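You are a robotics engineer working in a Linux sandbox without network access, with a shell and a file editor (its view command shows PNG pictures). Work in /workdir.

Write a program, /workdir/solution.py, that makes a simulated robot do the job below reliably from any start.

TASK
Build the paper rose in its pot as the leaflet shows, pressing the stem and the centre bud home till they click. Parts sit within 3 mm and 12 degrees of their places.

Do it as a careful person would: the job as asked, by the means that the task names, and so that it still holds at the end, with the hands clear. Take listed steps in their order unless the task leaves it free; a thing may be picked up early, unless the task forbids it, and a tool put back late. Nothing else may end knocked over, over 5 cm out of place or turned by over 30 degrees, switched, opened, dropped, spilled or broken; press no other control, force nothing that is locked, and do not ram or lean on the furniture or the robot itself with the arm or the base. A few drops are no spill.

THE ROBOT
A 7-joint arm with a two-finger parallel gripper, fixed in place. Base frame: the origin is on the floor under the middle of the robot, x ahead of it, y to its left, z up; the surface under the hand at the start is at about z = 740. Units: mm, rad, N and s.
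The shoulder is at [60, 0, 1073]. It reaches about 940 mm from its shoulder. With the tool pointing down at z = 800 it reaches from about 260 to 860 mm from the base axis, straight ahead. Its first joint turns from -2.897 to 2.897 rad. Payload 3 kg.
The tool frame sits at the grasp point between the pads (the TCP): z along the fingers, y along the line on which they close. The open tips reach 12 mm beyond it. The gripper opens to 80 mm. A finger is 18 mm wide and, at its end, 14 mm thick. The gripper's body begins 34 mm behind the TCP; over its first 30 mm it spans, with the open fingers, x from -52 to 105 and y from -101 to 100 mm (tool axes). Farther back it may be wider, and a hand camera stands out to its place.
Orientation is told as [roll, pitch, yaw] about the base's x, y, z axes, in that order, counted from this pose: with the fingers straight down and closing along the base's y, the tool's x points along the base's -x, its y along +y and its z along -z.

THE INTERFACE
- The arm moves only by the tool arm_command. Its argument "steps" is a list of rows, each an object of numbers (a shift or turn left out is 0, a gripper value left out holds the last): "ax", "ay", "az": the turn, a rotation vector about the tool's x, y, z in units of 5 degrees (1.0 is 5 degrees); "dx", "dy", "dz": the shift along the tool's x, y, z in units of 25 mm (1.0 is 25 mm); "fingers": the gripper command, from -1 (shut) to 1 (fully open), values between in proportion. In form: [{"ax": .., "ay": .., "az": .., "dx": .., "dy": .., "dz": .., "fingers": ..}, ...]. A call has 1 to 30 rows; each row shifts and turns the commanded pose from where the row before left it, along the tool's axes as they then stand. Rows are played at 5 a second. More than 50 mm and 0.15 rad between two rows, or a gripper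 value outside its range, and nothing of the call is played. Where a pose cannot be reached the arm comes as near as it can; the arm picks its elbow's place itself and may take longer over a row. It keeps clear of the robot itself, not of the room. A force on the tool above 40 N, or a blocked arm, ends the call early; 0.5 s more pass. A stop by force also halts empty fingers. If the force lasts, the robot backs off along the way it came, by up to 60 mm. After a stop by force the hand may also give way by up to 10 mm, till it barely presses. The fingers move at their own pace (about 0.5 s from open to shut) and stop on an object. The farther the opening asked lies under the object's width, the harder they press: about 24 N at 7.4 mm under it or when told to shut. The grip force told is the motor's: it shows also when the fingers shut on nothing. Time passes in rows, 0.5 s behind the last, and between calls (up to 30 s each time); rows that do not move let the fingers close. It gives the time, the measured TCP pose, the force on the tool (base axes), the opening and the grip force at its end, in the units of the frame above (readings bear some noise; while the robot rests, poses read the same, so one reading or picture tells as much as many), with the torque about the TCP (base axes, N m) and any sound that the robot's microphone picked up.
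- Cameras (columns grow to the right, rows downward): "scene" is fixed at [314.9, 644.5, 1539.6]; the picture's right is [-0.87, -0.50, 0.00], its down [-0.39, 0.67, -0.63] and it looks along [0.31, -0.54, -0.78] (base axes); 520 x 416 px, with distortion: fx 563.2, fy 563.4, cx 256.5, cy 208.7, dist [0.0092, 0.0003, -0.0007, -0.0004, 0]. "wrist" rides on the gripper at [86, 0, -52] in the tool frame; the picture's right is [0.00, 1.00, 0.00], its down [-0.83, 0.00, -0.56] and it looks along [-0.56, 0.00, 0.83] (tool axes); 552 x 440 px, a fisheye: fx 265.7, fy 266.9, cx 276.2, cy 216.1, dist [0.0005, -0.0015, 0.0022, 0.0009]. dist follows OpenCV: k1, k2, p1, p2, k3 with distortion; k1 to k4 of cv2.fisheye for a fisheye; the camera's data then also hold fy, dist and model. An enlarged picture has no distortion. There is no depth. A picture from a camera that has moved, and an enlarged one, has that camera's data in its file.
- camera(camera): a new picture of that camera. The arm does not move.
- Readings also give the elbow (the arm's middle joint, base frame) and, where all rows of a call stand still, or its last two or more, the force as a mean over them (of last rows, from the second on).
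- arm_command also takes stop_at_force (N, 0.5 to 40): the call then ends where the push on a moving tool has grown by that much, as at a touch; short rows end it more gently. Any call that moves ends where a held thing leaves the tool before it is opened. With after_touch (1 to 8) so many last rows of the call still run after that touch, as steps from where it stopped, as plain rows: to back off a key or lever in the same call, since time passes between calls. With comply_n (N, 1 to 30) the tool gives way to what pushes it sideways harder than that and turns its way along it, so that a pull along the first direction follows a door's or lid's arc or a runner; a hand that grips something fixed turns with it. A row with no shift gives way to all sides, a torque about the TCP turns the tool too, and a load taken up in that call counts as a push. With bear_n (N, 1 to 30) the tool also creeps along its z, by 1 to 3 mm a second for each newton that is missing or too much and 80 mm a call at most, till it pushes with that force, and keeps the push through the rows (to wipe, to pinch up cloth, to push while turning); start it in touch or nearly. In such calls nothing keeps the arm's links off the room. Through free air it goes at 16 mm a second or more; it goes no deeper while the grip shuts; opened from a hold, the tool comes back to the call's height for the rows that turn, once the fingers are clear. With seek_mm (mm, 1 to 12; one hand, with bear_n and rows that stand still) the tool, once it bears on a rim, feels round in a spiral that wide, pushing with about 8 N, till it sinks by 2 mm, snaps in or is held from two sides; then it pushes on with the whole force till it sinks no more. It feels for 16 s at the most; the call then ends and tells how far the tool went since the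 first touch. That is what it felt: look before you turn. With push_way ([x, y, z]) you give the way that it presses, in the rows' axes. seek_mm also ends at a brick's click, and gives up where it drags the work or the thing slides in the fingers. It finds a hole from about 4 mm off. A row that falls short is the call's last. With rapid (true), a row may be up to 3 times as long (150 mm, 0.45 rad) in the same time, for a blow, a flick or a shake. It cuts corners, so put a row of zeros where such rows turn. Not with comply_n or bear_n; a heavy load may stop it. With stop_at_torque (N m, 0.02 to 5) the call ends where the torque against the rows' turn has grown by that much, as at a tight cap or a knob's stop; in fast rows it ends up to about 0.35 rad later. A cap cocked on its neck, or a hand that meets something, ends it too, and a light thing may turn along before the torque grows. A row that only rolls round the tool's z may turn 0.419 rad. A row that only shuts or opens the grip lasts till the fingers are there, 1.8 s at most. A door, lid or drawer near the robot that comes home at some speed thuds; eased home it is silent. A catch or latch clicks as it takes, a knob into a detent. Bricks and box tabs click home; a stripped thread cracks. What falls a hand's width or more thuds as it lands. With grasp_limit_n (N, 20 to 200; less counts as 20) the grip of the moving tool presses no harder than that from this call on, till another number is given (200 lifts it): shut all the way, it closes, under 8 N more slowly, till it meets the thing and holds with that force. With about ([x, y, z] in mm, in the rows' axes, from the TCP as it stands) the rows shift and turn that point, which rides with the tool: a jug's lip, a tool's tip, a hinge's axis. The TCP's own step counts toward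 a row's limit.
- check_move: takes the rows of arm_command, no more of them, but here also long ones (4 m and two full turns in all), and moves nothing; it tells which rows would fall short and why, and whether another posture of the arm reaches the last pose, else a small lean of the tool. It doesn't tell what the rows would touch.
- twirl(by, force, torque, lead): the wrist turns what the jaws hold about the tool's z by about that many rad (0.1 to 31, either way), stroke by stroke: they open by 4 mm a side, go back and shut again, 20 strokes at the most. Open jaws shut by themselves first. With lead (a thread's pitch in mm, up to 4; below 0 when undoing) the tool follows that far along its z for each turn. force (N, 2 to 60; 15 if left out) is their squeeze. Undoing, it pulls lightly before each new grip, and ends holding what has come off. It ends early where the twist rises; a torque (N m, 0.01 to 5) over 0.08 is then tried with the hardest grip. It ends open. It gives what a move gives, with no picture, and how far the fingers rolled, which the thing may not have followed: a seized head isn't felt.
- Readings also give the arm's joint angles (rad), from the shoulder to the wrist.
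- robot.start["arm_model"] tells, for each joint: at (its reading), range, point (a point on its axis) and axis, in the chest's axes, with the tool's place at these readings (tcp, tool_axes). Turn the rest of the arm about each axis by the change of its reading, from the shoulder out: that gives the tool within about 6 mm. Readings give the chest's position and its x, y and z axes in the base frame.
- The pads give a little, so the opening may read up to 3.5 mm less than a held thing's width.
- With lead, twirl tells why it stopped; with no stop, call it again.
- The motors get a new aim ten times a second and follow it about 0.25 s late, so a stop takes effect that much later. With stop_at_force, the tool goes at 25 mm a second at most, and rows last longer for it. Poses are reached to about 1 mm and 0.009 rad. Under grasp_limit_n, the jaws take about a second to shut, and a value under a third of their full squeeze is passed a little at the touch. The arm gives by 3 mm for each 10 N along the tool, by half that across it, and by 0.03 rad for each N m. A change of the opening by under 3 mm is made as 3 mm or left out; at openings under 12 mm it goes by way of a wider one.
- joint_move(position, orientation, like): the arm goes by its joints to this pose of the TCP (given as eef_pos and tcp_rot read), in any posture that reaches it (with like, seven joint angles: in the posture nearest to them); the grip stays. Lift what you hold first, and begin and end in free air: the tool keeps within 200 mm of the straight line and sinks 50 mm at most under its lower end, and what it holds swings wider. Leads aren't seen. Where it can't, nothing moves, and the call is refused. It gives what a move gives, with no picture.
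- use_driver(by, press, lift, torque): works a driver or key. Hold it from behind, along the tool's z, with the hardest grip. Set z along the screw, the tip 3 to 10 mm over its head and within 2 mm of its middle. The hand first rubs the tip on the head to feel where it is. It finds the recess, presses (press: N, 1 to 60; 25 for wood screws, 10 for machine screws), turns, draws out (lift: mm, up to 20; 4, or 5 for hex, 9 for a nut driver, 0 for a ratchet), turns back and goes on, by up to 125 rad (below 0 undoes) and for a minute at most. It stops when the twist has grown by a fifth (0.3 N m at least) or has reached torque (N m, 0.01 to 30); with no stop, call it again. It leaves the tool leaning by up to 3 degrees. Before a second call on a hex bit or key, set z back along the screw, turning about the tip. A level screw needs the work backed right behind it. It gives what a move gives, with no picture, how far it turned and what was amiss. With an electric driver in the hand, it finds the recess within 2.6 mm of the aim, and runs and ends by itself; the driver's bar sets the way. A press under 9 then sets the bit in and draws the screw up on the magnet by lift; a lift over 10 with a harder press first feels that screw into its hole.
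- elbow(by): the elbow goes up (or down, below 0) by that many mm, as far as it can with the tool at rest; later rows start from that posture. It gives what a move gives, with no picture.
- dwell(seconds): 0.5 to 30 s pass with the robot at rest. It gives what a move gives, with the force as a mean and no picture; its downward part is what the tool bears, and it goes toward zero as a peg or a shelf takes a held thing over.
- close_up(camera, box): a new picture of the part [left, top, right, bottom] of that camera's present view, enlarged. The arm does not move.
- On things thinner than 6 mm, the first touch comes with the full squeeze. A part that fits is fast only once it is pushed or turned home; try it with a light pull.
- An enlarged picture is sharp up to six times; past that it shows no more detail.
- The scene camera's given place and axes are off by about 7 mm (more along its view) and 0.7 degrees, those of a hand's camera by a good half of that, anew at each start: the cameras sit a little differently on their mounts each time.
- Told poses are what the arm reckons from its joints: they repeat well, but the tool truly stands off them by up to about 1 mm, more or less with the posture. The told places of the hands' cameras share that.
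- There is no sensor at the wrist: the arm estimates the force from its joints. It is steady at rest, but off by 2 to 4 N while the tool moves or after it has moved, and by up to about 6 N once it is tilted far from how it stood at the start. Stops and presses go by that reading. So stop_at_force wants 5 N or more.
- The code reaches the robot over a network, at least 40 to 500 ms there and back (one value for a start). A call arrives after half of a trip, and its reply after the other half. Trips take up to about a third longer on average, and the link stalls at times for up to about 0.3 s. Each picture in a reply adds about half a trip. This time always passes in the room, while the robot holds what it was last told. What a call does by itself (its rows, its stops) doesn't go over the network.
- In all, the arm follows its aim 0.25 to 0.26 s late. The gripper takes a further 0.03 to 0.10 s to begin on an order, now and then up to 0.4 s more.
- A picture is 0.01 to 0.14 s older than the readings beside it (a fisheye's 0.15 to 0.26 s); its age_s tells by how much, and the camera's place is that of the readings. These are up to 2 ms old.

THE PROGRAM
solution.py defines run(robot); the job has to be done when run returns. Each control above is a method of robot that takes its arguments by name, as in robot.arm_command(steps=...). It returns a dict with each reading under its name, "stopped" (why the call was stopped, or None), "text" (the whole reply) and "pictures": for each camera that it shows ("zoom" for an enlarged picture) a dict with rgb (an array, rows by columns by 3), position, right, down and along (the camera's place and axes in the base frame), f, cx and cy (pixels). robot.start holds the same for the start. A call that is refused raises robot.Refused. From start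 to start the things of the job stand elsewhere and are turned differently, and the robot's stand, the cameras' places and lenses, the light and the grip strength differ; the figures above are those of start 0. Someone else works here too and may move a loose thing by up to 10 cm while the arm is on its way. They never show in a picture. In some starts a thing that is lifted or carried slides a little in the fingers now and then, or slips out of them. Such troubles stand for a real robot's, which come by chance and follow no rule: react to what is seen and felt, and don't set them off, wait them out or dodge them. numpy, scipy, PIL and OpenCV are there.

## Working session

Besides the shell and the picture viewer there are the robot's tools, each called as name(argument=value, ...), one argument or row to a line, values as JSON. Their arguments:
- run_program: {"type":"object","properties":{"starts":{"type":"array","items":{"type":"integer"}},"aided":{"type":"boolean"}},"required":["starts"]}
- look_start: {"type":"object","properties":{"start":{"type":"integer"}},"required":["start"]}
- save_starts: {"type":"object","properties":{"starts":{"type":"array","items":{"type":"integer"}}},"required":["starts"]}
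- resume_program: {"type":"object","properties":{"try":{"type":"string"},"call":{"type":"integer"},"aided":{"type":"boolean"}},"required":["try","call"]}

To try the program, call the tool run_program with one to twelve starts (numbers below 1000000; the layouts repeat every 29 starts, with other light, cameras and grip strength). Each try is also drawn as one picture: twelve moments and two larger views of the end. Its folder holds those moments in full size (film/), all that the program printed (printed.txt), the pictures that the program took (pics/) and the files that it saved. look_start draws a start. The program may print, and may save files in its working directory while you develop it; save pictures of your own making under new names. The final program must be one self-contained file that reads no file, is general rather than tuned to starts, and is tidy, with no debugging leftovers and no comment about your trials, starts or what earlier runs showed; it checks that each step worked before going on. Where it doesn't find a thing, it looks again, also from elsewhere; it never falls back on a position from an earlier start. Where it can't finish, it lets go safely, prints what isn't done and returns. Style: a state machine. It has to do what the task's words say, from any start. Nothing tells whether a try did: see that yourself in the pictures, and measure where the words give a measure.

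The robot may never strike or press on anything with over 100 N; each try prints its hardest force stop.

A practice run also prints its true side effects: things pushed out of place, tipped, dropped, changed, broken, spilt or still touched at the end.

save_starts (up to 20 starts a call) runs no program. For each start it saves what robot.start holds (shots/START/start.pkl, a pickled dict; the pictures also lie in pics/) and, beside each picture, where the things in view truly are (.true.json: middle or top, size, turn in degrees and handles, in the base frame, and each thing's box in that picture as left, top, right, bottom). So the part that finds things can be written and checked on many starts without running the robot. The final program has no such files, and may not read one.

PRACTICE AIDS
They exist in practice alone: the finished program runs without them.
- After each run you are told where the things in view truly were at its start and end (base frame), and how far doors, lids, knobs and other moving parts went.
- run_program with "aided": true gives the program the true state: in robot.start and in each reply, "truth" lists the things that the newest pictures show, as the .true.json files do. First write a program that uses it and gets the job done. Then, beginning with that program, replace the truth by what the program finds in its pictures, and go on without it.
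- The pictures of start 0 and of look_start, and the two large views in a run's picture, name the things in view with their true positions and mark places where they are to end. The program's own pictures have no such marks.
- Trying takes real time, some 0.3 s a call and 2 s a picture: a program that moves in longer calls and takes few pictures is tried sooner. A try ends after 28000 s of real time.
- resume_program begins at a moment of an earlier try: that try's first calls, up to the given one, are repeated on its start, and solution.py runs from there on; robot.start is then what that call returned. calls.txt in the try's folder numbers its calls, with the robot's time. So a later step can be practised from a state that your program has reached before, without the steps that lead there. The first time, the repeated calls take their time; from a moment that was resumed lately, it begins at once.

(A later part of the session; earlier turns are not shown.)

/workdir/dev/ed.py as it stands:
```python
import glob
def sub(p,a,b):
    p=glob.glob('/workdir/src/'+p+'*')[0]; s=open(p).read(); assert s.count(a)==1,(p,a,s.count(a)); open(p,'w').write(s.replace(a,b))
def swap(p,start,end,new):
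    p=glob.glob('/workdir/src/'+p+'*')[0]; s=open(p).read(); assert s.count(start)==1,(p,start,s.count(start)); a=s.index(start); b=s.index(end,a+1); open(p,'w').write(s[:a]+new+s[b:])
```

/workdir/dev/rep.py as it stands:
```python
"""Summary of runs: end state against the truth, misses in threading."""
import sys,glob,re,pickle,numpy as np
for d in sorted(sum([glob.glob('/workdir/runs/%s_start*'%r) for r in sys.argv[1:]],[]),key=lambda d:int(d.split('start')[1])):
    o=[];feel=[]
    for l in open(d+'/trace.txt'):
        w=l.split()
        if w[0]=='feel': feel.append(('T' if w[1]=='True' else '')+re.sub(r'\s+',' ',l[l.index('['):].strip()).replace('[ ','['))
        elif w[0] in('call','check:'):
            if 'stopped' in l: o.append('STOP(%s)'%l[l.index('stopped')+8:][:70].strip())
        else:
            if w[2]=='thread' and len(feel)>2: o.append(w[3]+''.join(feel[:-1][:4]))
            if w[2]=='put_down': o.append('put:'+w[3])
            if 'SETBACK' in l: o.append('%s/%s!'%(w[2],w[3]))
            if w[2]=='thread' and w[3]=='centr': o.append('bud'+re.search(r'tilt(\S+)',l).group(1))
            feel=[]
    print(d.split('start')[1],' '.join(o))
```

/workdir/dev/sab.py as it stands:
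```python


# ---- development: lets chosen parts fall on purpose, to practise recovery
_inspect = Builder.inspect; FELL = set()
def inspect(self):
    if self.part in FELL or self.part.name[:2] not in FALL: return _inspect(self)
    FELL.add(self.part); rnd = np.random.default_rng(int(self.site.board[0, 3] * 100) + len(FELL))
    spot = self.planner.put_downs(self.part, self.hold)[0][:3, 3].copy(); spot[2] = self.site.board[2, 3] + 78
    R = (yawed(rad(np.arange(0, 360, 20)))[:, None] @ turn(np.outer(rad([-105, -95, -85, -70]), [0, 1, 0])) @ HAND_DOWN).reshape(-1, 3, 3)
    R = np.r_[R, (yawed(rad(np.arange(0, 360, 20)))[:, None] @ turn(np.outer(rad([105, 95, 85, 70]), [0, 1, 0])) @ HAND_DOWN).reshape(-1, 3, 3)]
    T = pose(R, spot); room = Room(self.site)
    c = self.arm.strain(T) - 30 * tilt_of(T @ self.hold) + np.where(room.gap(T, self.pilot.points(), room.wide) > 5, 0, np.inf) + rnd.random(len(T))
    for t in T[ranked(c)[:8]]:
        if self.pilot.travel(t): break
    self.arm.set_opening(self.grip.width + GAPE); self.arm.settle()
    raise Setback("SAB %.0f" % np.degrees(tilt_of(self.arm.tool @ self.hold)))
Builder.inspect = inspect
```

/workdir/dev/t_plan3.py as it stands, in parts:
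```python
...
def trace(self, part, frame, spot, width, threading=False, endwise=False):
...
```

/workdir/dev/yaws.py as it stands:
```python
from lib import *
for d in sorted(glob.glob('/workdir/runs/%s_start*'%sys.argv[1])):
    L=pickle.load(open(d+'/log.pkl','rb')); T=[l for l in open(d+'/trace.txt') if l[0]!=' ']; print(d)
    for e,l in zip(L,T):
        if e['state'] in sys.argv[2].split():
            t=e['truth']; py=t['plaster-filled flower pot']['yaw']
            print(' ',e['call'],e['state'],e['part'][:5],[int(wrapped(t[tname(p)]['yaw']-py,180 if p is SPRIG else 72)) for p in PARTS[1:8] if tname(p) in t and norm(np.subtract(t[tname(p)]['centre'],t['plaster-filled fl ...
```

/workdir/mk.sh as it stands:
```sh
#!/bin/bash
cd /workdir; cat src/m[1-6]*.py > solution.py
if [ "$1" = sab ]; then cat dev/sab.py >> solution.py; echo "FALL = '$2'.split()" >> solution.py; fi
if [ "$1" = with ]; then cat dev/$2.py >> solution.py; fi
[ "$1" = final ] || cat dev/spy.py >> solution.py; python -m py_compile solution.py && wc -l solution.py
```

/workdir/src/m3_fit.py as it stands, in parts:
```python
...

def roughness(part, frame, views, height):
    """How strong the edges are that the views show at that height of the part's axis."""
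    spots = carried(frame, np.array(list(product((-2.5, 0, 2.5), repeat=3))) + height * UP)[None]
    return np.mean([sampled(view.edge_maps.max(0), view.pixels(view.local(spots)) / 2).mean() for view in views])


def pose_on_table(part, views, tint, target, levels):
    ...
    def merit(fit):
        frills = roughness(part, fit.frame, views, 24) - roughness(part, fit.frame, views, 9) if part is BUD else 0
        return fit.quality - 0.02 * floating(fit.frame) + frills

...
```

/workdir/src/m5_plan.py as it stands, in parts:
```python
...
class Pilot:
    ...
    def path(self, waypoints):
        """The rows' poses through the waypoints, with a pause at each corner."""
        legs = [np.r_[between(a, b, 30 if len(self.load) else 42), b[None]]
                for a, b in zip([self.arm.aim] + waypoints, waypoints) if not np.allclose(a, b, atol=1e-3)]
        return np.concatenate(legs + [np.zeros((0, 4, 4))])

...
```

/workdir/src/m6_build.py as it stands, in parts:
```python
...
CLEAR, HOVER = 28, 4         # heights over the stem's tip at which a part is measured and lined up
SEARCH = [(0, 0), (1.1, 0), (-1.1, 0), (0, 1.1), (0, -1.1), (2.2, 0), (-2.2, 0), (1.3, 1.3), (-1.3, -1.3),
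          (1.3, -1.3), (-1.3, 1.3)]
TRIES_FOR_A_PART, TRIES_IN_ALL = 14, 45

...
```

```bash
cd /workdir; cat > /tmp/e.py <<'E'
import sys; sys.path.insert(0,'/workdir/dev')
from ed import *
sub('m3', 'def roughness(part, frame, views, height):', 'def roughness(frame, views, height):')
sub('m3', 'roughness(part, fit.frame, views, 24) - roughness(part, fit.frame, views, 9)', 'roughness(fit.frame, views, 24) - roughness(fit.frame, views, 9)')
E
python /tmp/e.py; ./mk.sh; sed -i "s/if w\[2\]=='thread' and len(feel)>2:/if w[2]=='thread' and len(feel)>4:/; s/if 'stopped' in l: o.append/if 'stopped' in l and 'changed by as much' not in l: o.append/" dev/rep.py; cp -r src dev/src_038
```

```text
2092 solution.py
```

run_program(
  starts=[48,49,50,51,52,53,54,55,56,57],
  aided=true,
)

```text
start 48: the program ran to its end; ended at 804 s after 692 calls; force stops 0; side effects: none; picture: runs/039_start48/film.png
truly, at the start (base frame, mm): leaf sprig middle [472.0, 660.0, 764.0], turned -67.0 degrees; green calyx middle [408.0, 335.0, 750.0], turned 168.0 degrees; white petal layer middle [743.0, 288.0, 760.0], turned -172.0 degrees; cream petal layer middle [571.0, 467.0, 760.0], turned -136.0 degrees; pale pink petal layer middle [596.0, 158.0, 751.0], turned 53.0 degrees; deep pink petal layer middle [644.0, 203.0, 760.0], turned -165.0 degrees; red petal layer middle [810.0, 143.0, 752.0], turned 52.0 degrees; rose stem middle [595.0, 518.0, 798.0], turned -45.0 degrees; centre bud middle [569.0, 373.0, 757.0], turned -119.0 degrees; rose project board middle [620.0, 394.0, 754.0], turned -45.0 degrees; plaster-filled flower pot middle [648.0, 422.0, 774.0], turned -45.0 degrees
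truly, at the end (base frame, mm): leaf sprig middle [649.0, 422.0, 814.0], turned -42.0 degrees; white petal layer middle [649.0, 422.0, 860.0], turned 168.0 degrees; cream petal layer middle [648.0, 422.0, 863.0], turned -120.0 degrees; pale pink petal layer middle [649.0, 422.0, 866.0], turned -116.0 degrees; deep pink petal layer middle [649.0, 422.0, 869.0], turned 172.0 degrees; red petal layer middle [648.0, 422.0, 872.0], turned -117.0 degrees; centre bud middle [648.0, 422.0, 880.0], turned -46.0 degrees; plaster-filled flower pot middle [648.0, 422.0, 774.0], turned -45.0 degrees; rose project board middle [620.0, 394.0, 754.0], turned -45.0 degrees; rose leaflet middle [856.0, 549.0, 873.0], turned -46.0 degrees
The rose is built.

start 49: the program ran to its end; ended at 965 s after 707 calls; force stops 0; side effects: none; picture: runs/039_start49/film.png
truly, at the start (base frame, mm): leaf sprig middle [460.0, 331.0, 752.0], turned -71.0 degrees; green calyx middle [542.0, 154.0, 759.0], turned -120.0 degrees; white petal layer middle [707.0, -68.0, 760.0], turned -63.0 degrees; cream petal layer middle [729.0, 242.0, 760.0], turned -91.0 degrees; pale pink petal layer middle [598.0, -118.0, 760.0], turned 92.0 degrees; deep pink petal layer middle [538.0, -47.0, 760.0], turned -84.0 degrees; red petal layer middle [612.0, 53.0, 760.0], turned 162.0 degrees; rose stem middle [687.0, 245.0, 798.0], turned -90.0 degrees; centre bud middle [588.0, 102.0, 757.0], turned 64.0 degrees; plaster-filled flower pot middle [657.0, 140.0, 774.0], turned -90.0 degrees
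truly, at the end (base frame, mm): leaf sprig middle [657.0, 140.0, 814.0], turned 96.0 degrees; green calyx middle [657.0, 138.0, 839.0], turned -90.0 degrees; white petal layer middle [657.0, 140.0, 860.0], turned -91.0 degrees; cream petal layer middle [657.0, 140.0, 863.0], turned -91.0 degrees; pale pink petal layer middle [657.0, 140.0, 866.0], turned 125.0 degrees; deep pink petal layer middle [657.0, 140.0, 869.0], turned -160.0 degrees; red petal layer middle [657.0, 140.0, 872.0], turned 126.0 degrees; centre bud middle [657.0, 140.0, 880.0], turned 142.0 degrees; plaster-filled flower pot middle [657.0, 140.0, 774.0], turned -90.0 degrees; rose project board middle [617.0, 140.0, 754.0], turned -90.0 degrees; rose leaflet middle [905.0, 119.0, 873.0], turned -92.0 degrees
The rose is built.

start 50: the program ran to its end; ended at 892 s after 627 calls; force stops 0; side effects: none; picture: runs/039_start50/film.png
truly, at the start (base frame, mm): leaf sprig middle [637.0, 123.0, 764.0], turned 77.0 degrees; green calyx middle [544.0, 418.0, 759.0], turned 54.0 degrees; white petal layer middle [529.0, 5.0, 757.0], turned 116.0 degrees; cream petal layer middle [617.0, 556.0, 754.0], turned 114.0 degrees; pale pink petal layer middle [765.0, 28.0, 760.0], turned 154.0 degrees; deep pink petal layer middle [749.0, 128.0, 760.0], turned 104.0 degrees; red petal layer middle [540.0, 122.0, 760.0], turned -117.0 degrees; rose stem middle [737.0, 345.0, 798.0], turned -90.0 degrees; centre bud middle [608.0, 243.0, 757.0], turned -130.0 degrees
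truly, at the end (base frame, mm): leaf sprig middle [706.0, 239.0, 814.0], turned -89.0 degrees; green calyx middle [709.0, 239.0, 839.0], turned -18.0 degrees; white petal layer middle [706.0, 240.0, 860.0], turned -163.0 degrees; cream petal layer middle [707.0, 240.0, 863.0], turned 53.0 degrees; pale pink petal layer middle [707.0, 240.0, 866.0], turned -161.0 degrees; deep pink petal layer middle [707.0, 240.0, 869.0], turned 54.0 degrees; red petal layer middle [707.0, 240.0, 872.0], turned -90.0 degrees; centre bud middle [707.0, 240.0, 880.0], turned -113.0 degrees; plaster-filled flower pot middle [707.0, 240.0, 774.0], turned -90.0 degrees; rose project board middle [667.0, 240.0, 754.0], turned -90.0 degrees; rose leaflet middle [951.0, 197.0, 873.0], turned -95.0 degrees
The rose is built.

start 51: the program ran to its end; ended at 858 s after 607 calls; force stops 0; side effects: none; picture: runs/039_start51/film.png
truly, at the start (base frame, mm): leaf sprig middle [549.0, 363.0, 764.0], turned -97.0 degrees; green calyx middle [580.0, 214.0, 759.0], turned 28.0 degrees; white petal layer middle [525.0, -71.0, 756.0], turned -129.0 degrees; cream petal layer middle [654.0, 349.0, 760.0], turned 60.0 degrees; pale pink petal layer middle [756.0, -38.0, 760.0], turned 44.0 degrees; deep pink petal layer middle [579.0, -206.0, 760.0], turned 39.0 degrees; red petal layer middle [649.0, -174.0, 760.0], turned 50.0 degrees; rose stem middle [737.0, 195.0, 798.0], turned -90.0 degrees; centre bud middle [634.0, 142.0, 757.0], turned 3.0 degrees; plaster-filled flower pot middle [707.0, 90.0, 774.0], turned -90.0 degrees; rose project board middle [667.0, 90.0, 754.0], turned -90.0 degrees; rose leaflet middle [940.0, 42.0, 873.0], turned -96.0 degrees
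truly, at the end (base frame, mm): leaf sprig middle [706.0, 90.0, 814.0], turned -89.0 degrees; white petal layer middle [707.0, 90.0, 860.0], turned -162.0 degrees; cream petal layer middle [707.0, 90.0, 863.0], turned 55.0 degrees; pale pink petal layer middle [706.0, 90.0, 866.0], turned 54.0 degrees; deep pink petal layer middle [706.0, 90.0, 869.0], turned 54.0 degrees; red petal layer middle [707.0, 90.0, 872.0], turned -90.0 degrees; centre bud middle [707.0, 90.0, 880.0], turned -155.0 degrees; plaster-filled flower pot middle [707.0, 90.0, 774.0], turned -90.0 degrees; rose project board middle [667.0, 90.0, 754.0], turned -90.0 degrees; rose leaflet middle [940.0, 42.0, 873.0], turned -96.0 degrees
The rose is built.

start 52: the program ran to its end; ended at 839 s after 676 calls; force stops 0; side effects: none; picture: runs/039_start52/film.png
truly, at the start (base frame, mm): leaf sprig middle [661.0, 417.0, 764.0], turned 0.0 degrees; green calyx middle [540.0, 386.0, 759.0], turned 135.0 degrees; white petal layer middle [481.0, 65.0, 751.0], turned -142.0 degrees; cream petal layer middle [637.0, 315.0, 760.0], turned 78.0 degrees; pale pink petal layer middle [613.0, 232.0, 760.0], turned -15.0 degrees; deep pink petal layer middle [560.0, -68.0, 760.0], turned 35.0 degrees; red petal layer middle [779.0, -41.0, 760.0], turned 126.0 degrees; rose stem middle [737.0, 245.0, 798.0], turned -90.0 degrees; centre bud middle [633.0, 155.0, 757.0], turned -65.0 degrees
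truly, at the end (base frame, mm): leaf sprig middle [707.0, 140.0, 814.0], turned -90.0 degrees; green calyx middle [705.0, 140.0, 839.0], turned -162.0 degrees; white petal layer middle [707.0, 140.0, 860.0], turned 56.0 degrees; cream petal layer middle [707.0, 140.0, 863.0], turned -17.0 degrees; pale pink petal layer middle [707.0, 140.0, 866.0], turned -90.0 degrees; deep pink petal layer middle [707.0, 140.0, 869.0], turned 54.0 degrees; red petal layer middle [707.0, 140.0, 872.0], turned 126.0 degrees; centre bud middle [707.0, 140.0, 880.0], turned -120.0 degrees; plaster-filled flower pot middle [707.0, 140.0, 774.0], turned -90.0 degrees; rose project board middle [667.0, 140.0, 754.0], turned -90.0 degrees; rose leaflet middle [955.0, 112.0, 873.0], turned -93.0 degrees
The rose is built.

start 53: the program ran to its end; ended at 863 s after 677 calls; force stops 0; side effects: none; picture: runs/039_start53/film.png
truly, at the start (base frame, mm): leaf sprig middle [484.0, 478.0, 764.0], turned 9.0 degrees; green calyx middle [651.0, 394.0, 759.0], turned 62.0 degrees; white petal layer middle [690.0, 482.0, 760.0], turned 67.0 degrees; cream petal layer middle [308.0, 726.0, 760.0], turned -72.0 degrees; pale pink petal layer middle [679.0, 331.0, 760.0], turned -141.0 degrees; deep pink petal layer middle [552.0, 396.0, 760.0], turned -143.0 degrees; red petal layer middle [395.0, 716.0, 760.0], turned -127.0 degrees; rose stem middle [489.0, 694.0, 798.0], turned -45.0 degrees; centre bud middle [447.0, 584.0, 757.0], turned 170.0 degrees
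truly, at the end (base frame, mm): leaf sprig middle [543.0, 599.0, 814.0], turned -45.0 degrees; green calyx middle [544.0, 600.0, 839.0], turned 27.0 degrees; white petal layer middle [543.0, 599.0, 860.0], turned 98.0 degrees; cream petal layer middle [543.0, 599.0, 863.0], turned 170.0 degrees; pale pink petal layer middle [543.0, 599.0, 866.0], turned -45.0 degrees; deep pink petal layer middle [543.0, 599.0, 869.0], turned -114.0 degrees; red petal layer middle [543.0, 599.0, 872.0], turned -118.0 degrees; centre bud middle [542.0, 599.0, 880.0], turned -112.0 degrees; plaster-filled flower pot middle [542.0, 599.0, 774.0], turned -45.0 degrees; rose project board middle [514.0, 571.0, 754.0], turned -45.0 degrees; rose leaflet middle [759.0, 722.0, 873.0], turned -51.0 degrees
The rose is built.

start 54: the program ran to its end; ended at 795 s after 677 calls; force stops 0; side effects: none; picture: runs/039_start54/film.png
truly, at the start (base frame, mm): leaf sprig middle [707.0, 373.0, 764.0], turned 41.0 degrees; green calyx middle [495.0, 264.0, 759.0], turned -2.0 degrees; white petal layer middle [705.0, -138.0, 760.0], turned -146.0 degrees; cream petal layer middle [605.0, 298.0, 760.0], turned -79.0 degrees; pale pink petal layer middle [705.0, -6.0, 760.0], turned 16.0 degrees; deep pink petal layer middle [539.0, -99.0, 760.0], turned -57.0 degrees; red petal layer middle [541.0, 328.0, 760.0], turned -134.0 degrees; rose stem middle [687.0, 245.0, 798.0], turned -90.0 degrees; centre bud middle [564.0, 166.0, 757.0], turned 32.0 degrees; plaster-filled flower pot middle [657.0, 140.0, 774.0], turned -90.0 degrees; rose project board middle [617.0, 140.0, 754.0], turned -90.0 degrees
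truly, at the end (base frame, mm): leaf sprig middle [657.0, 140.0, 814.0], turned 90.0 degrees; green calyx middle [659.0, 139.0, 839.0], turned -18.0 degrees; white petal layer middle [657.0, 140.0, 860.0], turned -91.0 degrees; cream petal layer middle [657.0, 140.0, 863.0], turned 125.0 degrees; pale pink petal layer middle [657.0, 140.0, 866.0], turned -90.0 degrees; deep pink petal layer middle [657.0, 140.0, 869.0], turned -90.0 degrees; red petal layer middle [657.0, 140.0, 872.0], turned -162.0 degrees; centre bud middle [657.0, 140.0, 880.0], turned -139.0 degrees; plaster-filled flower pot middle [657.0, 140.0, 774.0], turned -90.0 degrees; rose project board middle [617.0, 140.0, 754.0], turned -90.0 degrees; rose leaflet middle [905.0, 95.0, 873.0], turned -86.0 degrees
The rose is built.

start 55: the program ran to its end; ended at 968 s after 683 calls; force stops 0; side effects: none; picture: runs/039_start55/film.png
truly, at the start (base frame, mm): leaf sprig middle [269.0, 786.0, 764.0], turned -14.0 degrees; green calyx middle [378.0, 716.0, 759.0], turned 161.0 degrees; white petal layer middle [530.0, 464.0, 760.0], turned 7.0 degrees; cream petal layer middle [246.0, 609.0, 751.0], turned 32.0 degrees; pale pink petal layer middle [403.0, 440.0, 751.0], turned -168.0 degrees; deep pink petal layer middle [554.0, 598.0, 760.0], turned 179.0 degrees; red petal layer middle [681.0, 469.0, 760.0], turned -9.0 degrees; rose stem middle [419.0, 765.0, 798.0], turned -45.0 degrees; centre bud middle [395.0, 609.0, 757.0], turned 71.0 degrees
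truly, at the end (base frame, mm): leaf sprig middle [471.0, 669.0, 814.0], turned -45.0 degrees; green calyx middle [471.0, 671.0, 839.0], turned 99.0 degrees; white petal layer middle [472.0, 670.0, 860.0], turned 100.0 degrees; cream petal layer middle [471.0, 669.0, 863.0], turned 27.0 degrees; pale pink petal layer middle [472.0, 669.0, 866.0], turned -115.0 degrees; deep pink petal layer middle [471.0, 670.0, 869.0], turned 99.0 degrees; red petal layer middle [472.0, 669.0, 872.0], turned 98.0 degrees; centre bud middle [472.0, 669.0, 880.0], turned -91.0 degrees; plaster-filled flower pot middle [472.0, 669.0, 774.0], turned -45.0 degrees; rose project board middle [443.0, 641.0, 754.0], turned -45.0 degrees; rose leaflet middle [643.0, 820.0, 873.0], turned -41.0 degrees
calyx: it has moved; red: it has shifted in the hand; The rose is built.

start 56: the program ran to its end; ended at 919 s after 680 calls; force stops 0; side effects: none; picture: runs/039_start56/film.png
truly, at the start (base frame, mm): leaf sprig middle [459.0, 351.0, 752.0], turned -120.0 degrees; green calyx middle [647.0, 242.0, 759.0], turned 154.0 degrees; white petal layer middle [542.0, -220.0, 756.0], turned -154.0 degrees; cream petal layer middle [600.0, 364.0, 760.0], turned 36.0 degrees; pale pink petal layer middle [609.0, -123.0, 760.0], turned -159.0 degrees; deep pink petal layer middle [517.0, -126.0, 760.0], turned 180.0 degrees; red petal layer middle [632.0, 180.0, 760.0], turned -90.0 degrees; rose stem middle [687.0, 195.0, 798.0], turned -90.0 degrees; centre bud middle [547.0, 115.0, 757.0], turned 84.0 degrees; plaster-filled flower pot middle [657.0, 90.0, 774.0], turned -90.0 degrees; rose project board middle [617.0, 90.0, 754.0], turned -90.0 degrees
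truly, at the end (base frame, mm): leaf sprig middle [656.0, 90.0, 814.0], turned 94.0 degrees; green calyx middle [658.0, 92.0, 839.0], turned 55.0 degrees; white petal layer middle [657.0, 90.0, 860.0], turned 125.0 degrees; cream petal layer middle [657.0, 90.0, 863.0], turned -16.0 degrees; pale pink petal layer middle [657.0, 90.0, 866.0], turned 54.0 degrees; deep pink petal layer middle [657.0, 90.0, 869.0], turned -162.0 degrees; red petal layer middle [657.0, 90.0, 872.0], turned -16.0 degrees; centre bud middle [657.0, 90.0, 880.0], turned -146.0 degrees; plaster-filled flower pot middle [657.0, 90.0, 774.0], turned -90.0 degrees; rose project board middle [617.0, 90.0, 754.0], turned -90.0 degrees; rose leaflet middle [899.0, 73.0, 873.0], turned -85.0 degrees
leaf sprig: it has shifted in the hand; red: it has shifted in the hand; The rose is built.

start 57: the program ran to its end; ended at 827 s after 697 calls; force stops 0; side effects: none; picture: runs/039_start57/film.png
truly, at the start (base frame, mm): leaf sprig middle [174.0, 834.0, 752.0], turned -140.0 degrees; green calyx middle [276.0, 810.0, 759.0], turned 132.0 degrees; white petal layer middle [379.0, 395.0, 751.0], turned -18.0 degrees; cream petal layer middle [322.0, 674.0, 760.0], turned 161.0 degrees; pale pink petal layer middle [558.0, 602.0, 760.0], turned 75.0 degrees; deep pink petal layer middle [632.0, 535.0, 760.0], turned -71.0 degrees; red petal layer middle [534.0, 332.0, 760.0], turned 147.0 degrees; rose stem middle [383.0, 730.0, 798.0], turned -45.0 degrees; centre bud middle [393.0, 542.0, 757.0], turned 89.0 degrees
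truly, at the end (base frame, mm): leaf sprig middle [437.0, 634.0, 814.0], turned 134.0 degrees; green calyx middle [435.0, 635.0, 839.0], turned 170.0 degrees; white petal layer middle [437.0, 634.0, 860.0], turned 169.0 degrees; cream petal layer middle [437.0, 635.0, 863.0], turned 28.0 degrees; pale pink petal layer middle [437.0, 634.0, 866.0], turned -44.0 degrees; deep pink petal layer middle [437.0, 634.0, 869.0], turned -45.0 degrees; red petal layer middle [436.0, 634.0, 872.0], turned 172.0 degrees; centre bud middle [436.0, 634.0, 880.0], turned -92.0 degrees; plaster-filled flower pot middle [436.0, 634.0, 774.0], turned -45.0 degrees; rose project board middle [408.0, 606.0, 754.0], turned -45.0 degrees; rose leaflet middle [571.0, 842.0, 873.0], turned -48.0 degrees
The rose is built.
```

```bash
cd /workdir; python dev/yaws.py 039 "finish" | grep finish; python dev/rep.py 039
```

```text
  690 finish centr [3, -2, -3, -3, 1, 1, 0] w79.8/0 
  705 finish centr [6, 0, -1, -1, -1, 2, 0] w79.4/0 
  625 finish centr [1, 0, -1, -1, 1, 0, 0] w80.0/0 
  605 finish centr [1, 0, 0, 1, 0, 0, 0] w79.9/0 
  674 finish centr [0, 0, 2, 1, 0, 0, 0] w79.7/0 
  675 finish centr [0, 0, -1, -1, 0, 3, -1] w80.0/0 
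  675 finish centr [0, 0, -1, -1, 0, 0, 0] w79.7/0 
  681 finish centr [0, 0, 1, 0, 2, 0, -1] w80.0/0 
  678 finish centr [4, 1, -1, 2, 0, 0, 2] w79.7/0 
  695 finish centr [-1, -1, -2, 1, 1, 0, 1] w80.1/0 
48 deep[-0.4 -0.8 5.3]T[-0.5 -0.7 0.5][1.1 0.3 5.8][0.3 0.1 -5. ] red[-0.1 -0.5 6. ]T[0.5 -0.3 0.6][0.8 0.4 6. ][0.7 0.1 -4.7] put:centr bud-66
49 cream[0.3 0.3 5.3]T[-1.1 -0. -0.3][1.6 -0.2 5.7][1.6 -0.1 -8.1] red[-0.2 -0.2 6. ]T[0.1 0.7 -1.3][1.5 0.1 5.7][1.1 0.2 -7.1] put:centr put:centr bud-63
50 put:centr bud-63
51 leaf[0.3 -0. 5. ][-0.3 -0. -8.2][1.2 0.1 5.2][1.2 -0.1 -8.2] pale[0.8 -0.8 5.7]T[-0.2 -0.6 -0.4][1.5 0.5 5.8][1.3 -0.8 -6.8] bud-53
52 calyx[-0.3 0.3 6.2][0.2 -0.1 -7.1][1.5 0.6 5.8]T[1.5 0.5 -2.7] pale[-0.6 -0. 5.9]T[0. 0. 0.7][1.3 -0.8 4.9][1.1 0.2 -4.8] red[-0.3 -0.3 6.7]T[-0.9 0.3 -0.4][1.4 -0.4 6.1][1.4 0.1 -4.7] bud-48
53 cream[-0.6 -0.4 6.3]T[0.1 -0.2 0.7][1. 0.6 5.7][1.3 0.1 -8. ] pale[-0.5 0.3 5.7]T[-0.4 0.2 -0.7][1.7 -0.3 5.3][1.2 -0.1 -7.5] put:centr bud-58
54 white[-0.6 0.5 5.6]T[-0.4 0.2 -1.3][1.5 0.6 5.9][1.3 0.1 -7.8] deep[0.3 -0.3 5.6]T[-1.1 -0.1 -0.7][2.2 0.1 5.4][1. -0.2 -5.1] centr[0.3 -0.4 6. ]T[-0.5 0.3 1.6][1.9 -0.3 5.6]T[1. 0.2 1.8] bud-79
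55 reach/calyx! thread/red! put:centr bud-59
56 thread/leaf! thread/red! bud-92
57 put:leaf red[-0.4 -0.2 6.2]T[-1.3 -0.1 -1.3][2. 0.2 6.4][1. -0.2 -5.5] put:centr bud-60
```

View /workdir/runs/039_start48/film.png

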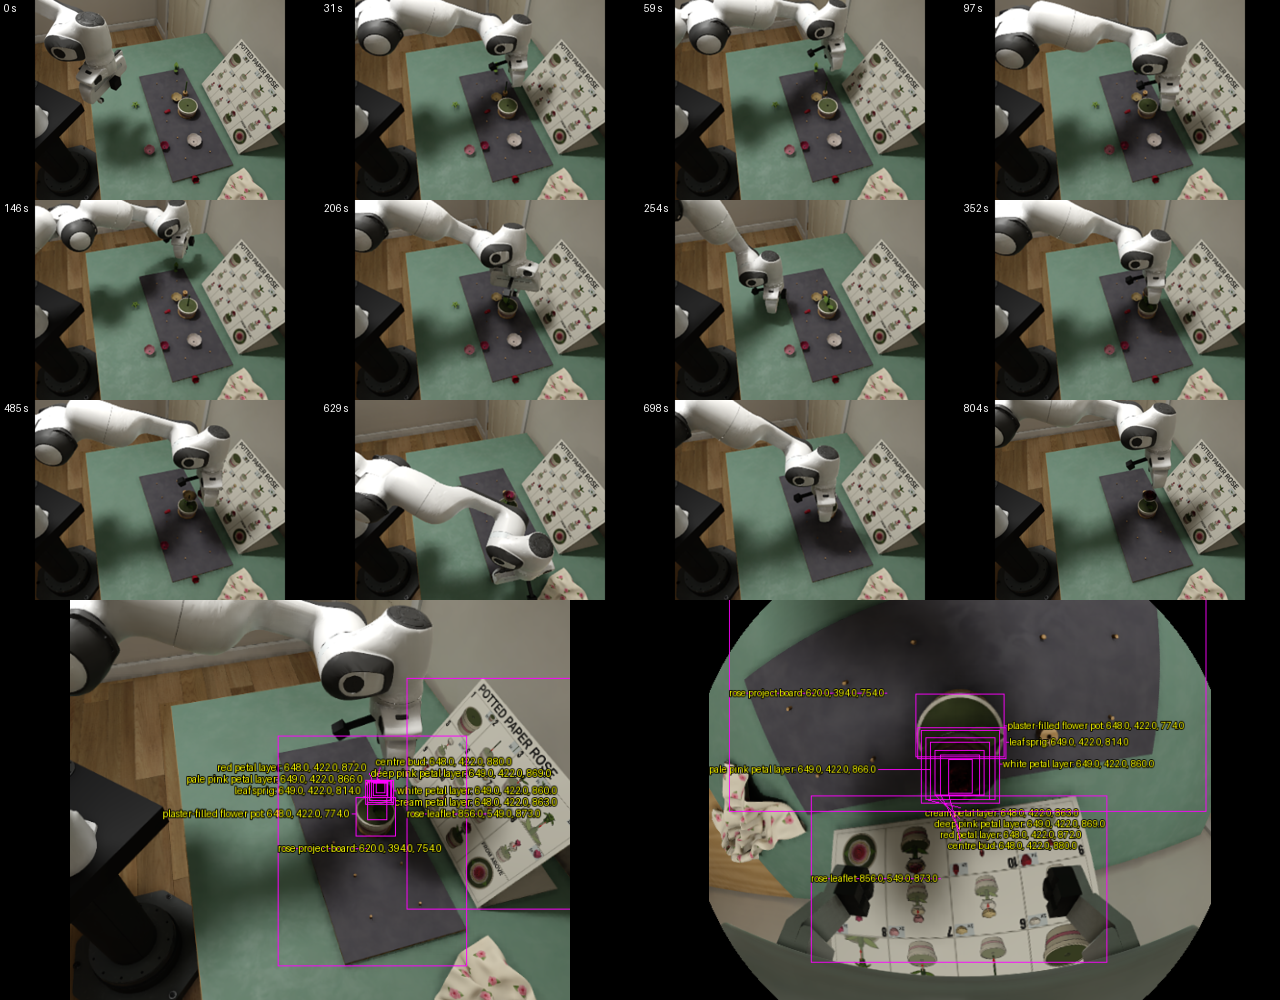

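```bash
cd /workdir; python - <<'E'
import glob,re,collections,numpy as np
C=collections.defaultdict(collections.Counter); first=collections.defaultdict(list)
for d in sum([glob.glob('/workdir/runs/%s_start*'%r) for r in ('032','033','034','035','036','037','038','039')],[]):
    feel=[]
    for l in open(d+'/trace.txt'):
        w=l.split()
        if w[0]=='feel': feel.append((w[1]=='True',np.array(l[l.index('[')+1:l.index(']')].split(),float)))
        elif w[0] not in('call','check:'):
            if w[2]=='thread' and 'SETBACK' not in l:
                n=sum(f[1][2]>3.5 for f in feel); C[w[3]][n]+=1
                lo=[f for f in feel if f[1][2]<3.5]
                if lo: first[w[3]].append((lo[0][1][0],lo[0][1][1],n>1))
            feel=[]
for k,c in C.items():
    a=np.array(first[k]); print(k,sorted(c.items()),'ok mean',a[a[:,2]==0][:,:2].mean(0).round(2),'miss mean',a[a[:,2]==1][:,:2].mean(0).round(2) if a[:,2].any() else '')
E
```

```text
stem [(np.int64(1), 50)] ok mean [-0.01 -0.03] miss mean 
leaf [(np.int64(1), 42), (np.int64(2), 8)] ok mean [0.   0.09] miss mean [-0.29  0.05]
calyx [(np.int64(1), 46), (np.int64(2), 1), (np.int64(3), 3)] ok mean [-0.03  0.02] miss mean [-0.15  0.18]
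white [(np.int64(1), 46), (np.int64(2), 1), (np.int64(3), 1)] ok mean [0.04 0.06] miss mean [-0.3  0.4]
cream [(np.int64(1), 42), (np.int64(2), 6)] ok mean [ 0.16 -0.06] miss mean [-0.62  0.  ]
pale [(np.int64(1), 44), (np.int64(2), 4)] ok mean [0.02 0.12] miss mean [-0.32 -0.08]
deep [(np.int64(1), 39), (np.int64(2), 9)] ok mean [0.01 0.04] miss mean [-0.42  0.09]
red [(np.int64(1), 36), (np.int64(2), 12)] ok mean [-0.05  0.02] miss mean [-0.32  0.21]
centr [(np.int64(1), 45), (np.int64(3), 2)] ok mean [-0.24 -0.05] miss mean [-0.8   0.25]
```

```bash
cd /workdir; cat > /tmp/e.py <<'E'
import sys; sys.path.insert(0,'/workdir/dev')
from ed import *
swap('m6', "SEARCH = [", "TRIES_FOR_A_PART, ", '''SEARCH = [(0.3, 0), (1.4, 0), (-0.8, 0), (0.3, 1.1), (0.3, -1.1), (2.5, 0), (-1.9, 0), (1.6, 1.3), (-1, -1.3),
          (1.6, -1.3), (-1, 1.3)]       # where a part is tried on in turn: towards the camera, and across
''')
E
python /tmp/e.py; ./mk.sh
```

```text
2092 solution.py
```

run_program(
  starts=[60,62,63,64,65,66,67,68,69,70,75],
  aided=true,
)

```text
start 60: the program ran to its end; ended at 792 s after 687 calls; force stops 0; side effects: none; picture: runs/040_start60/film.png
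truly, at the start (base frame, mm): leaf sprig middle [158.0, 723.0, 764.0], turned -41.0 degrees; green calyx middle [307.0, 783.0, 759.0], turned 87.0 degrees; white petal layer middle [431.0, 404.0, 760.0], turned 47.0 degrees; cream petal layer middle [259.0, 706.0, 760.0], turned -150.0 degrees; pale pink petal layer middle [525.0, 344.0, 760.0], turned 42.0 degrees; deep pink petal layer middle [499.0, 514.0, 760.0], turned -48.0 degrees; red petal layer middle [327.0, 582.0, 760.0], turned -86.0 degrees; rose stem middle [383.0, 730.0, 798.0], turned -45.0 degrees; centre bud middle [399.0, 696.0, 757.0], turned -97.0 degrees; plaster-filled flower pot middle [436.0, 634.0, 774.0], turned -45.0 degrees; rose project board middle [408.0, 606.0, 754.0], turned -45.0 degrees
truly, at the end (base frame, mm): leaf sprig middle [436.0, 633.0, 814.0], turned 135.0 degrees; white petal layer middle [436.0, 634.0, 860.0], turned 99.0 degrees; cream petal layer middle [436.0, 634.0, 863.0], turned 99.0 degrees; pale pink petal layer middle [437.0, 634.0, 866.0], turned -117.0 degrees; deep pink petal layer middle [436.0, 634.0, 869.0], turned -116.0 degrees; red petal layer middle [436.0, 634.0, 872.0], turned 170.0 degrees; centre bud middle [436.0, 634.0, 880.0], turned -62.0 degrees; plaster-filled flower pot middle [436.0, 634.0, 774.0], turned -45.0 degrees; rose project board middle [408.0, 606.0, 754.0], turned -45.0 degrees; rose leaflet middle [619.0, 761.0, 873.0], turned -47.0 degrees
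The rose is built.

start 62: the program ran to its end; ended at 1002 s after 637 calls; force stops 0; side effects: none; picture: runs/040_start62/film.png
truly, at the start (base frame, mm): leaf sprig middle [668.0, 312.0, 764.0], turned 89.0 degrees; green calyx middle [494.0, 162.0, 759.0], turned 63.0 degrees; white petal layer middle [730.0, -236.0, 760.0], turned -13.0 degrees; cream petal layer middle [500.0, 275.0, 760.0], turned 112.0 degrees; pale pink petal layer middle [495.0, 47.0, 760.0], turned -166.0 degrees; deep pink petal layer middle [370.0, -90.0, 751.0], turned -171.0 degrees; red petal layer middle [554.0, -241.0, 760.0], turned -52.0 degrees; rose stem middle [687.0, 145.0, 798.0], turned -90.0 degrees; centre bud middle [578.0, 69.0, 757.0], turned 112.0 degrees
truly, at the end (base frame, mm): leaf sprig middle [657.0, 40.0, 814.0], turned 91.0 degrees; green calyx middle [656.0, 41.0, 839.0], turned 127.0 degrees; white petal layer middle [657.0, 40.0, 860.0], turned 56.0 degrees; cream petal layer middle [657.0, 40.0, 863.0], turned -15.0 degrees; pale pink petal layer middle [657.0, 40.0, 866.0], turned -161.0 degrees; deep pink petal layer middle [657.0, 40.0, 869.0], turned -162.0 degrees; red petal layer middle [657.0, 40.0, 872.0], turned 52.0 degrees; centre bud middle [657.0, 40.0, 880.0], turned -158.0 degrees; plaster-filled flower pot middle [657.0, 40.0, 774.0], turned -90.0 degrees; rose project board middle [617.0, 40.0, 754.0], turned -90.0 degrees; rose leaflet middle [890.0, 100.0, 873.0], turned -85.0 degrees
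The rose is built.

start 63: the program ran to its end; ended at 940 s after 591 calls; force stops 0; side effects: none; picture: runs/040_start63/film.png
truly, at the start (base frame, mm): leaf sprig middle [699.0, 419.0, 764.0], turned 89.0 degrees; green calyx middle [619.0, 466.0, 759.0], turned 75.0 degrees; white petal layer middle [527.0, 118.0, 756.0], turned -123.0 degrees; cream petal layer middle [538.0, 294.0, 760.0], turned 12.0 degrees; pale pink petal layer middle [766.0, -23.0, 760.0], turned -96.0 degrees; deep pink petal layer middle [741.0, -97.0, 760.0], turned 162.0 degrees; red petal layer middle [649.0, 268.0, 760.0], turned 171.0 degrees; rose stem middle [737.0, 295.0, 798.0], turned -90.0 degrees; centre bud middle [600.0, 225.0, 757.0], turned 147.0 degrees; rose project board middle [667.0, 190.0, 754.0], turned -90.0 degrees; plaster-filled flower pot middle [707.0, 190.0, 774.0], turned -90.0 degrees
truly, at the end (base frame, mm): leaf sprig middle [707.0, 190.0, 814.0], turned 91.0 degrees; white petal layer middle [707.0, 190.0, 860.0], turned 53.0 degrees; cream petal layer middle [707.0, 190.0, 863.0], turned 53.0 degrees; pale pink petal layer middle [707.0, 191.0, 866.0], turned -90.0 degrees; deep pink petal layer middle [707.0, 190.0, 869.0], turned -89.0 degrees; red petal layer middle [707.0, 190.0, 872.0], turned -163.0 degrees; centre bud middle [707.0, 190.0, 880.0], turned -147.0 degrees; plaster-filled flower pot middle [707.0, 190.0, 774.0], turned -90.0 degrees; rose project board middle [667.0, 190.0, 754.0], turned -90.0 degrees; rose leaflet middle [931.0, 232.0, 873.0], turned -86.0 degrees
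The rose is built.

start 64: the program ran to its end; ended at 762 s after 668 calls; force stops 0; side effects: none; picture: runs/040_start64/film.png
truly, at the start (base frame, mm): leaf sprig middle [667.0, 378.0, 764.0], turned 28.0 degrees; green calyx middle [563.0, 220.0, 759.0], turned -35.0 degrees; white petal layer middle [580.0, -200.0, 760.0], turned 100.0 degrees; cream petal layer middle [570.0, 349.0, 760.0], turned -135.0 degrees; pale pink petal layer middle [688.0, 207.0, 760.0], turned -63.0 degrees; deep pink petal layer middle [663.0, -52.0, 760.0], turned 49.0 degrees; red petal layer middle [555.0, -94.0, 760.0], turned -134.0 degrees; rose stem middle [737.0, 195.0, 798.0], turned -90.0 degrees; centre bud middle [597.0, 158.0, 757.0], turned -118.0 degrees; plaster-filled flower pot middle [707.0, 90.0, 774.0], turned -90.0 degrees; rose project board middle [667.0, 90.0, 754.0], turned -90.0 degrees
truly, at the end (base frame, mm): leaf sprig middle [708.0, 90.0, 814.0], turned 91.0 degrees; green calyx middle [708.0, 91.0, 839.0], turned 55.0 degrees; white petal layer middle [707.0, 90.0, 860.0], turned 55.0 degrees; cream petal layer middle [707.0, 90.0, 863.0], turned 53.0 degrees; pale pink petal layer middle [707.0, 90.0, 866.0], turned -17.0 degrees; deep pink petal layer middle [707.0, 90.0, 869.0], turned -17.0 degrees; red petal layer middle [707.0, 90.0, 872.0], turned -17.0 degrees; centre bud middle [707.0, 90.0, 880.0], turned -129.0 degrees; plaster-filled flower pot middle [707.0, 90.0, 774.0], turned -90.0 degrees; rose project board middle [667.0, 90.0, 754.0], turned -90.0 degrees; rose leaflet middle [939.0, 140.0, 873.0], turned -96.0 degrees
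red: it has moved; The rose is built.

start 65: the program ran to its end; ended at 833 s after 664 calls; force stops 0; side effects: none; picture: runs/040_start65/film.png
truly, at the start (base frame, mm): leaf sprig middle [766.0, 333.0, 764.0], turned -60.0 degrees; green calyx middle [591.0, 124.0, 759.0], turned -22.0 degrees; white petal layer middle [711.0, -130.0, 760.0], turned -168.0 degrees; cream petal layer middle [575.0, 246.0, 760.0], turned 144.0 degrees; pale pink petal layer middle [558.0, -142.0, 760.0], turned 114.0 degrees; deep pink petal layer middle [663.0, -43.0, 760.0], turned 67.0 degrees; red petal layer middle [545.0, -204.0, 760.0], turned 146.0 degrees; rose stem middle [737.0, 145.0, 798.0], turned -90.0 degrees; centre bud middle [629.0, 26.0, 757.0], turned 28.0 degrees; plaster-filled flower pot middle [707.0, 40.0, 774.0], turned -90.0 degrees; rose project board middle [667.0, 40.0, 754.0], turned -90.0 degrees
truly, at the end (base frame, mm): leaf sprig middle [707.0, 40.0, 814.0], turned -90.0 degrees; green calyx middle [709.0, 40.0, 839.0], turned -18.0 degrees; white petal layer middle [707.0, 40.0, 860.0], turned 124.0 degrees; cream petal layer middle [707.0, 40.0, 863.0], turned -17.0 degrees; pale pink petal layer middle [707.0, 40.0, 866.0], turned -162.0 degrees; deep pink petal layer middle [707.0, 40.0, 869.0], turned -20.0 degrees; red petal layer middle [707.0, 40.0, 872.0], turned -162.0 degrees; centre bud middle [707.0, 40.0, 880.0], turned 82.0 degrees; plaster-filled flower pot middle [707.0, 40.0, 774.0], turned -90.0 degrees; rose project board middle [667.0, 40.0, 754.0], turned -90.0 degrees; rose leaflet middle [944.0, 42.0, 873.0], turned -88.0 degrees
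cream: it is not where it was expected; centre bud: it has shifted in the hand; The rose is built.

start 66: the program ran to its end; ended at 917 s after 758 calls; force stops 0; side effects: none; picture: runs/040_start66/film.png
truly, at the start (base frame, mm): leaf sprig middle [425.0, 760.0, 764.0], turned -39.0 degrees; green calyx middle [399.0, 327.0, 750.0], turned 125.0 degrees; white petal layer middle [702.0, 381.0, 760.0], turned 64.0 degrees; cream petal layer middle [332.0, 682.0, 760.0], turned 138.0 degrees; pale pink petal layer middle [569.0, 433.0, 760.0], turned -179.0 degrees; deep pink petal layer middle [525.0, 343.0, 760.0], turned -62.0 degrees; red petal layer middle [430.0, 384.0, 752.0], turned 164.0 degrees; rose stem middle [454.0, 659.0, 798.0], turned -45.0 degrees; centre bud middle [481.0, 464.0, 757.0], turned 51.0 degrees
truly, at the end (base frame, mm): leaf sprig middle [507.0, 564.0, 814.0], turned -44.0 degrees; green calyx middle [505.0, 564.0, 839.0], turned 171.0 degrees; white petal layer middle [507.0, 564.0, 860.0], turned 170.0 degrees; cream petal layer middle [507.0, 564.0, 863.0], turned -46.0 degrees; pale pink petal layer middle [507.0, 564.0, 866.0], turned 99.0 degrees; deep pink petal layer middle [507.0, 563.0, 869.0], turned -117.0 degrees; red petal layer middle [507.0, 564.0, 872.0], turned 98.0 degrees; centre bud middle [507.0, 564.0, 880.0], turned -161.0 degrees; plaster-filled flower pot middle [507.0, 564.0, 774.0], turned -45.0 degrees; rose project board middle [479.0, 535.0, 754.0], turned -45.0 degrees; rose leaflet middle [726.0, 692.0, 873.0], turned -41.0 degrees
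cream: a move ended early: stopped in row 3: the; deep pink: it has shifted in the hand; The rose is built.

start 67: the program ran to its end; ended at 1087 s after 878 calls; force stops 0; side effects: none; picture: runs/040_start67/film.png
truly, at the start (base frame, mm): leaf sprig middle [749.0, 388.0, 764.0], turned -175.0 degrees; green calyx middle [493.0, 262.0, 750.0], turned -112.0 degrees; white petal layer middle [758.0, -63.0, 760.0], turned -28.0 degrees; cream petal layer middle [550.0, 402.0, 760.0], turned 101.0 degrees; pale pink petal layer middle [683.0, -122.0, 760.0], turned 1.0 degrees; deep pink petal layer middle [591.0, 82.0, 760.0], turned -46.0 degrees; red petal layer middle [657.0, 276.0, 760.0], turned 37.0 degrees; rose stem middle [737.0, 245.0, 798.0], turned -90.0 degrees; centre bud middle [627.0, 140.0, 757.0], turned 77.0 degrees; rose project board middle [667.0, 140.0, 754.0], turned -90.0 degrees; plaster-filled flower pot middle [707.0, 140.0, 774.0], turned -90.0 degrees
truly, at the end (base frame, mm): leaf sprig middle [706.0, 140.0, 814.0], turned 91.0 degrees; green calyx middle [707.0, 138.0, 839.0], turned -89.0 degrees; white petal layer middle [707.0, 140.0, 860.0], turned -17.0 degrees; cream petal layer middle [707.0, 140.0, 863.0], turned -16.0 degrees; pale pink petal layer middle [707.0, 140.0, 866.0], turned 56.0 degrees; deep pink petal layer middle [707.0, 140.0, 869.0], turned -89.0 degrees; red petal layer middle [707.0, 140.0, 872.0], turned -89.0 degrees; centre bud middle [707.0, 140.0, 880.0], turned -115.0 degrees; plaster-filled flower pot middle [707.0, 140.0, 774.0], turned -90.0 degrees; rose project board middle [667.0, 140.0, 754.0], turned -90.0 degrees; rose leaflet middle [955.0, 104.0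, 873.0], turned -91.0 degrees
leaf sprig: a move ended early: stopped in row 5; leaf sprig: it is not to be seen in its place; centre bud: a move ended early: stopped in row 5; The rose is built.

start 68: the program ran to its end; ended at 857 s after 732 calls; force stops 1, the hardest at 40 N; side effects: none; picture: runs/040_start68/film.png
truly, at the start (base frame, mm): leaf sprig middle [460.0, 247.0, 752.0], turned -105.0 degrees; green calyx middle [577.0, 305.0, 759.0], turned 157.0 degrees; white petal layer middle [722.0, -173.0, 760.0], turned 152.0 degrees; cream petal layer middle [506.0, 132.0, 760.0], turned 116.0 degrees; pale pink petal layer middle [681.0, -81.0, 760.0], turned -132.0 degrees; deep pink petal layer middle [611.0, 180.0, 760.0], turned 151.0 degrees; red petal layer middle [403.0, -158.0, 751.0], turned 92.0 degrees; rose stem middle [687.0, 195.0, 798.0], turned -90.0 degrees; centre bud middle [578.0, 27.0, 757.0], turned 126.0 degrees
truly, at the end (base frame, mm): leaf sprig middle [657.0, 90.0, 814.0], turned 93.0 degrees; green calyx middle [659.0, 90.0, 839.0], turned -17.0 degrees; white petal layer middle [657.0, 90.0, 860.0], turned -90.0 degrees; cream petal layer middle [657.0, 90.0, 863.0], turned 126.0 degrees; pale pink petal layer middle [657.0, 90.0, 866.0], turned -160.0 degrees; deep pink petal layer middle [657.0, 90.0, 869.0], turned -161.0 degrees; red petal layer middle [657.0, 90.0, 872.0], turned 127.0 degrees; centre bud middle [657.0, 90.0, 880.0], turned -161.0 degrees; plaster-filled flower pot middle [657.0, 90.0, 774.0], turned -90.0 degrees; rose project board middle [617.0, 90.0, 754.0], turned -90.0 degrees; rose leaflet middle [868.0, 135.0, 873.0], turned -88.0 degrees
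leaf sprig: the fingers did not close on it as t; red: it has moved; The rose is built.

start 69: the program ran to its end; ended at 698 s after 619 calls; force stops 0; side effects: none; picture: runs/040_start69/film.png
truly, at the start (base frame, mm): leaf sprig middle [593.0, 198.0, 764.0], turned -46.0 degrees; green calyx middle [591.0, -52.0, 759.0], turned -173.0 degrees; white petal layer middle [714.0, -151.0, 760.0], turned -170.0 degrees; cream petal layer middle [579.0, 301.0, 757.0], turned -79.0 degrees; pale pink petal layer middle [825.0, -8.0, 760.0], turned 81.0 degrees; deep pink petal layer middle [525.0, -39.0, 751.0], turned 109.0 degrees; red petal layer middle [820.0, 190.0, 760.0], turned 27.0 degrees; rose stem middle [787.0, 195.0, 798.0], turned -90.0 degrees; centre bud middle [691.0, 42.0, 757.0], turned 5.0 degrees; rose project board middle [717.0, 90.0, 754.0], turned -90.0 degrees; plaster-filled flower pot middle [757.0, 90.0, 774.0], turned -90.0 degrees
truly, at the end (base frame, mm): leaf sprig middle [757.0, 90.0, 814.0], turned -90.0 degrees; green calyx middle [758.0, 92.0, 839.0], turned 54.0 degrees; white petal layer middle [757.0, 90.0, 860.0], turned -164.0 degrees; cream petal layer middle [757.0, 90.0, 863.0], turned 125.0 degrees; pale pink petal layer middle [757.0, 90.0, 866.0], turned -92.0 degrees; deep pink petal layer middle [757.0, 90.0, 869.0], turned 128.0 degrees; red petal layer middle [757.0, 90.0, 872.0], turned -162.0 degrees; centre bud middle [757.0, 90.0, 880.0], turned -144.0 degrees; plaster-filled flower pot middle [757.0, 90.0, 774.0], turned -90.0 degrees; rose project board middle [717.0, 90.0, 754.0], turned -90.0 degrees; rose leaflet middle [997.0, 86.0, 873.0], turned -91.0 degrees
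The rose is built.

start 70: the program ran to its end; ended at 806 s after 673 calls; force stops 0; side effects: none; picture: runs/040_start70/film.png
truly, at the start (base frame, mm): leaf sprig middle [863.0, 351.0, 764.0], turned 38.0 degrees; green calyx middle [759.0, 52.0, 759.0], turned -68.0 degrees; white petal layer middle [629.0, -86.0, 757.0], turned -125.0 degrees; cream petal layer middle [701.0, 404.0, 760.0], turned -32.0 degrees; pale pink petal layer middle [652.0, 114.0, 760.0], turned 159.0 degrees; deep pink petal layer middle [591.0, 30.0, 751.0], turned 91.0 degrees; red petal layer middle [825.0, -116.0, 760.0], turned -170.0 degrees; rose stem middle [837.0, 245.0, 798.0], turned -90.0 degrees; centre bud middle [703.0, 157.0, 757.0], turned 116.0 degrees
truly, at the end (base frame, mm): leaf sprig middle [807.0, 140.0, 814.0], turned 91.0 degrees; green calyx middle [807.0, 138.0, 839.0], turned -90.0 degrees; white petal layer middle [807.0, 140.0, 860.0], turned -19.0 degrees; cream petal layer middle [807.0, 140.0, 863.0], turned -92.0 degrees; pale pink petal layer middle [807.0, 140.0, 866.0], turned -20.0 degrees; deep pink petal layer middle [807.0, 140.0, 869.0], turned 127.0 degrees; red petal layer middle [807.0, 140.0, 872.0], turned 126.0 degrees; centre bud middle [807.0, 140.0, 880.0], turned -138.0 degrees; plaster-filled flower pot middle [807.0, 140.0, 774.0], turned -90.0 degrees; rose project board middle [767.0, 140.0, 754.0], turned -90.0 degrees; rose leaflet middle [1043.0, 132.0, 873.0], turned -85.0 degrees
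The rose is built.

start 75: the program ran to its end; ended at 823 s after 657 calls; force stops 0; side effects: none; picture: runs/040_start75/film.png
truly, at the start (base frame, mm): leaf sprig middle [364.0, 489.0, 764.0], turned -108.0 degrees; green calyx middle [607.0, 577.0, 759.0], turned 46.0 degrees; white petal layer middle [648.0, 502.0, 760.0], turned -87.0 degrees; cream petal layer middle [282.0, 564.0, 760.0], turned 103.0 degrees; pale pink petal layer middle [409.0, 405.0, 755.0], turned 141.0 degrees; deep pink petal layer middle [379.0, 315.0, 751.0], turned -137.0 degrees; red petal layer middle [597.0, 321.0, 760.0], turned -88.0 degrees; rose stem middle [419.0, 694.0, 798.0], turned -45.0 degrees; centre bud middle [431.0, 528.0, 757.0], turned 77.0 degrees
truly, at the end (base frame, mm): leaf sprig middle [472.0, 599.0, 814.0], turned 135.0 degrees; green calyx middle [473.0, 597.0, 839.0], turned -45.0 degrees; white petal layer middle [472.0, 599.0, 860.0], turned -46.0 degrees; cream petal layer middle [472.0, 599.0, 863.0], turned 99.0 degrees; pale pink petal layer middle [472.0, 599.0, 866.0], turned -46.0 degrees; deep pink petal layer middle [472.0, 599.0, 869.0], turned 102.0 degrees; red petal layer middle [472.0, 599.0, 872.0], turned -116.0 degrees; centre bud middle [472.0, 599.0, 880.0], turned 153.0 degrees; plaster-filled flower pot middle [472.0, 599.0, 774.0], turned -45.0 degrees; rose project board middle [443.0, 571.0, 754.0], turned -45.0 degrees; rose leaflet middle [673.0, 730.0, 873.0], turned -49.0 degrees
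pale pink: a move ended early: the held thing le; The rose is built.
```

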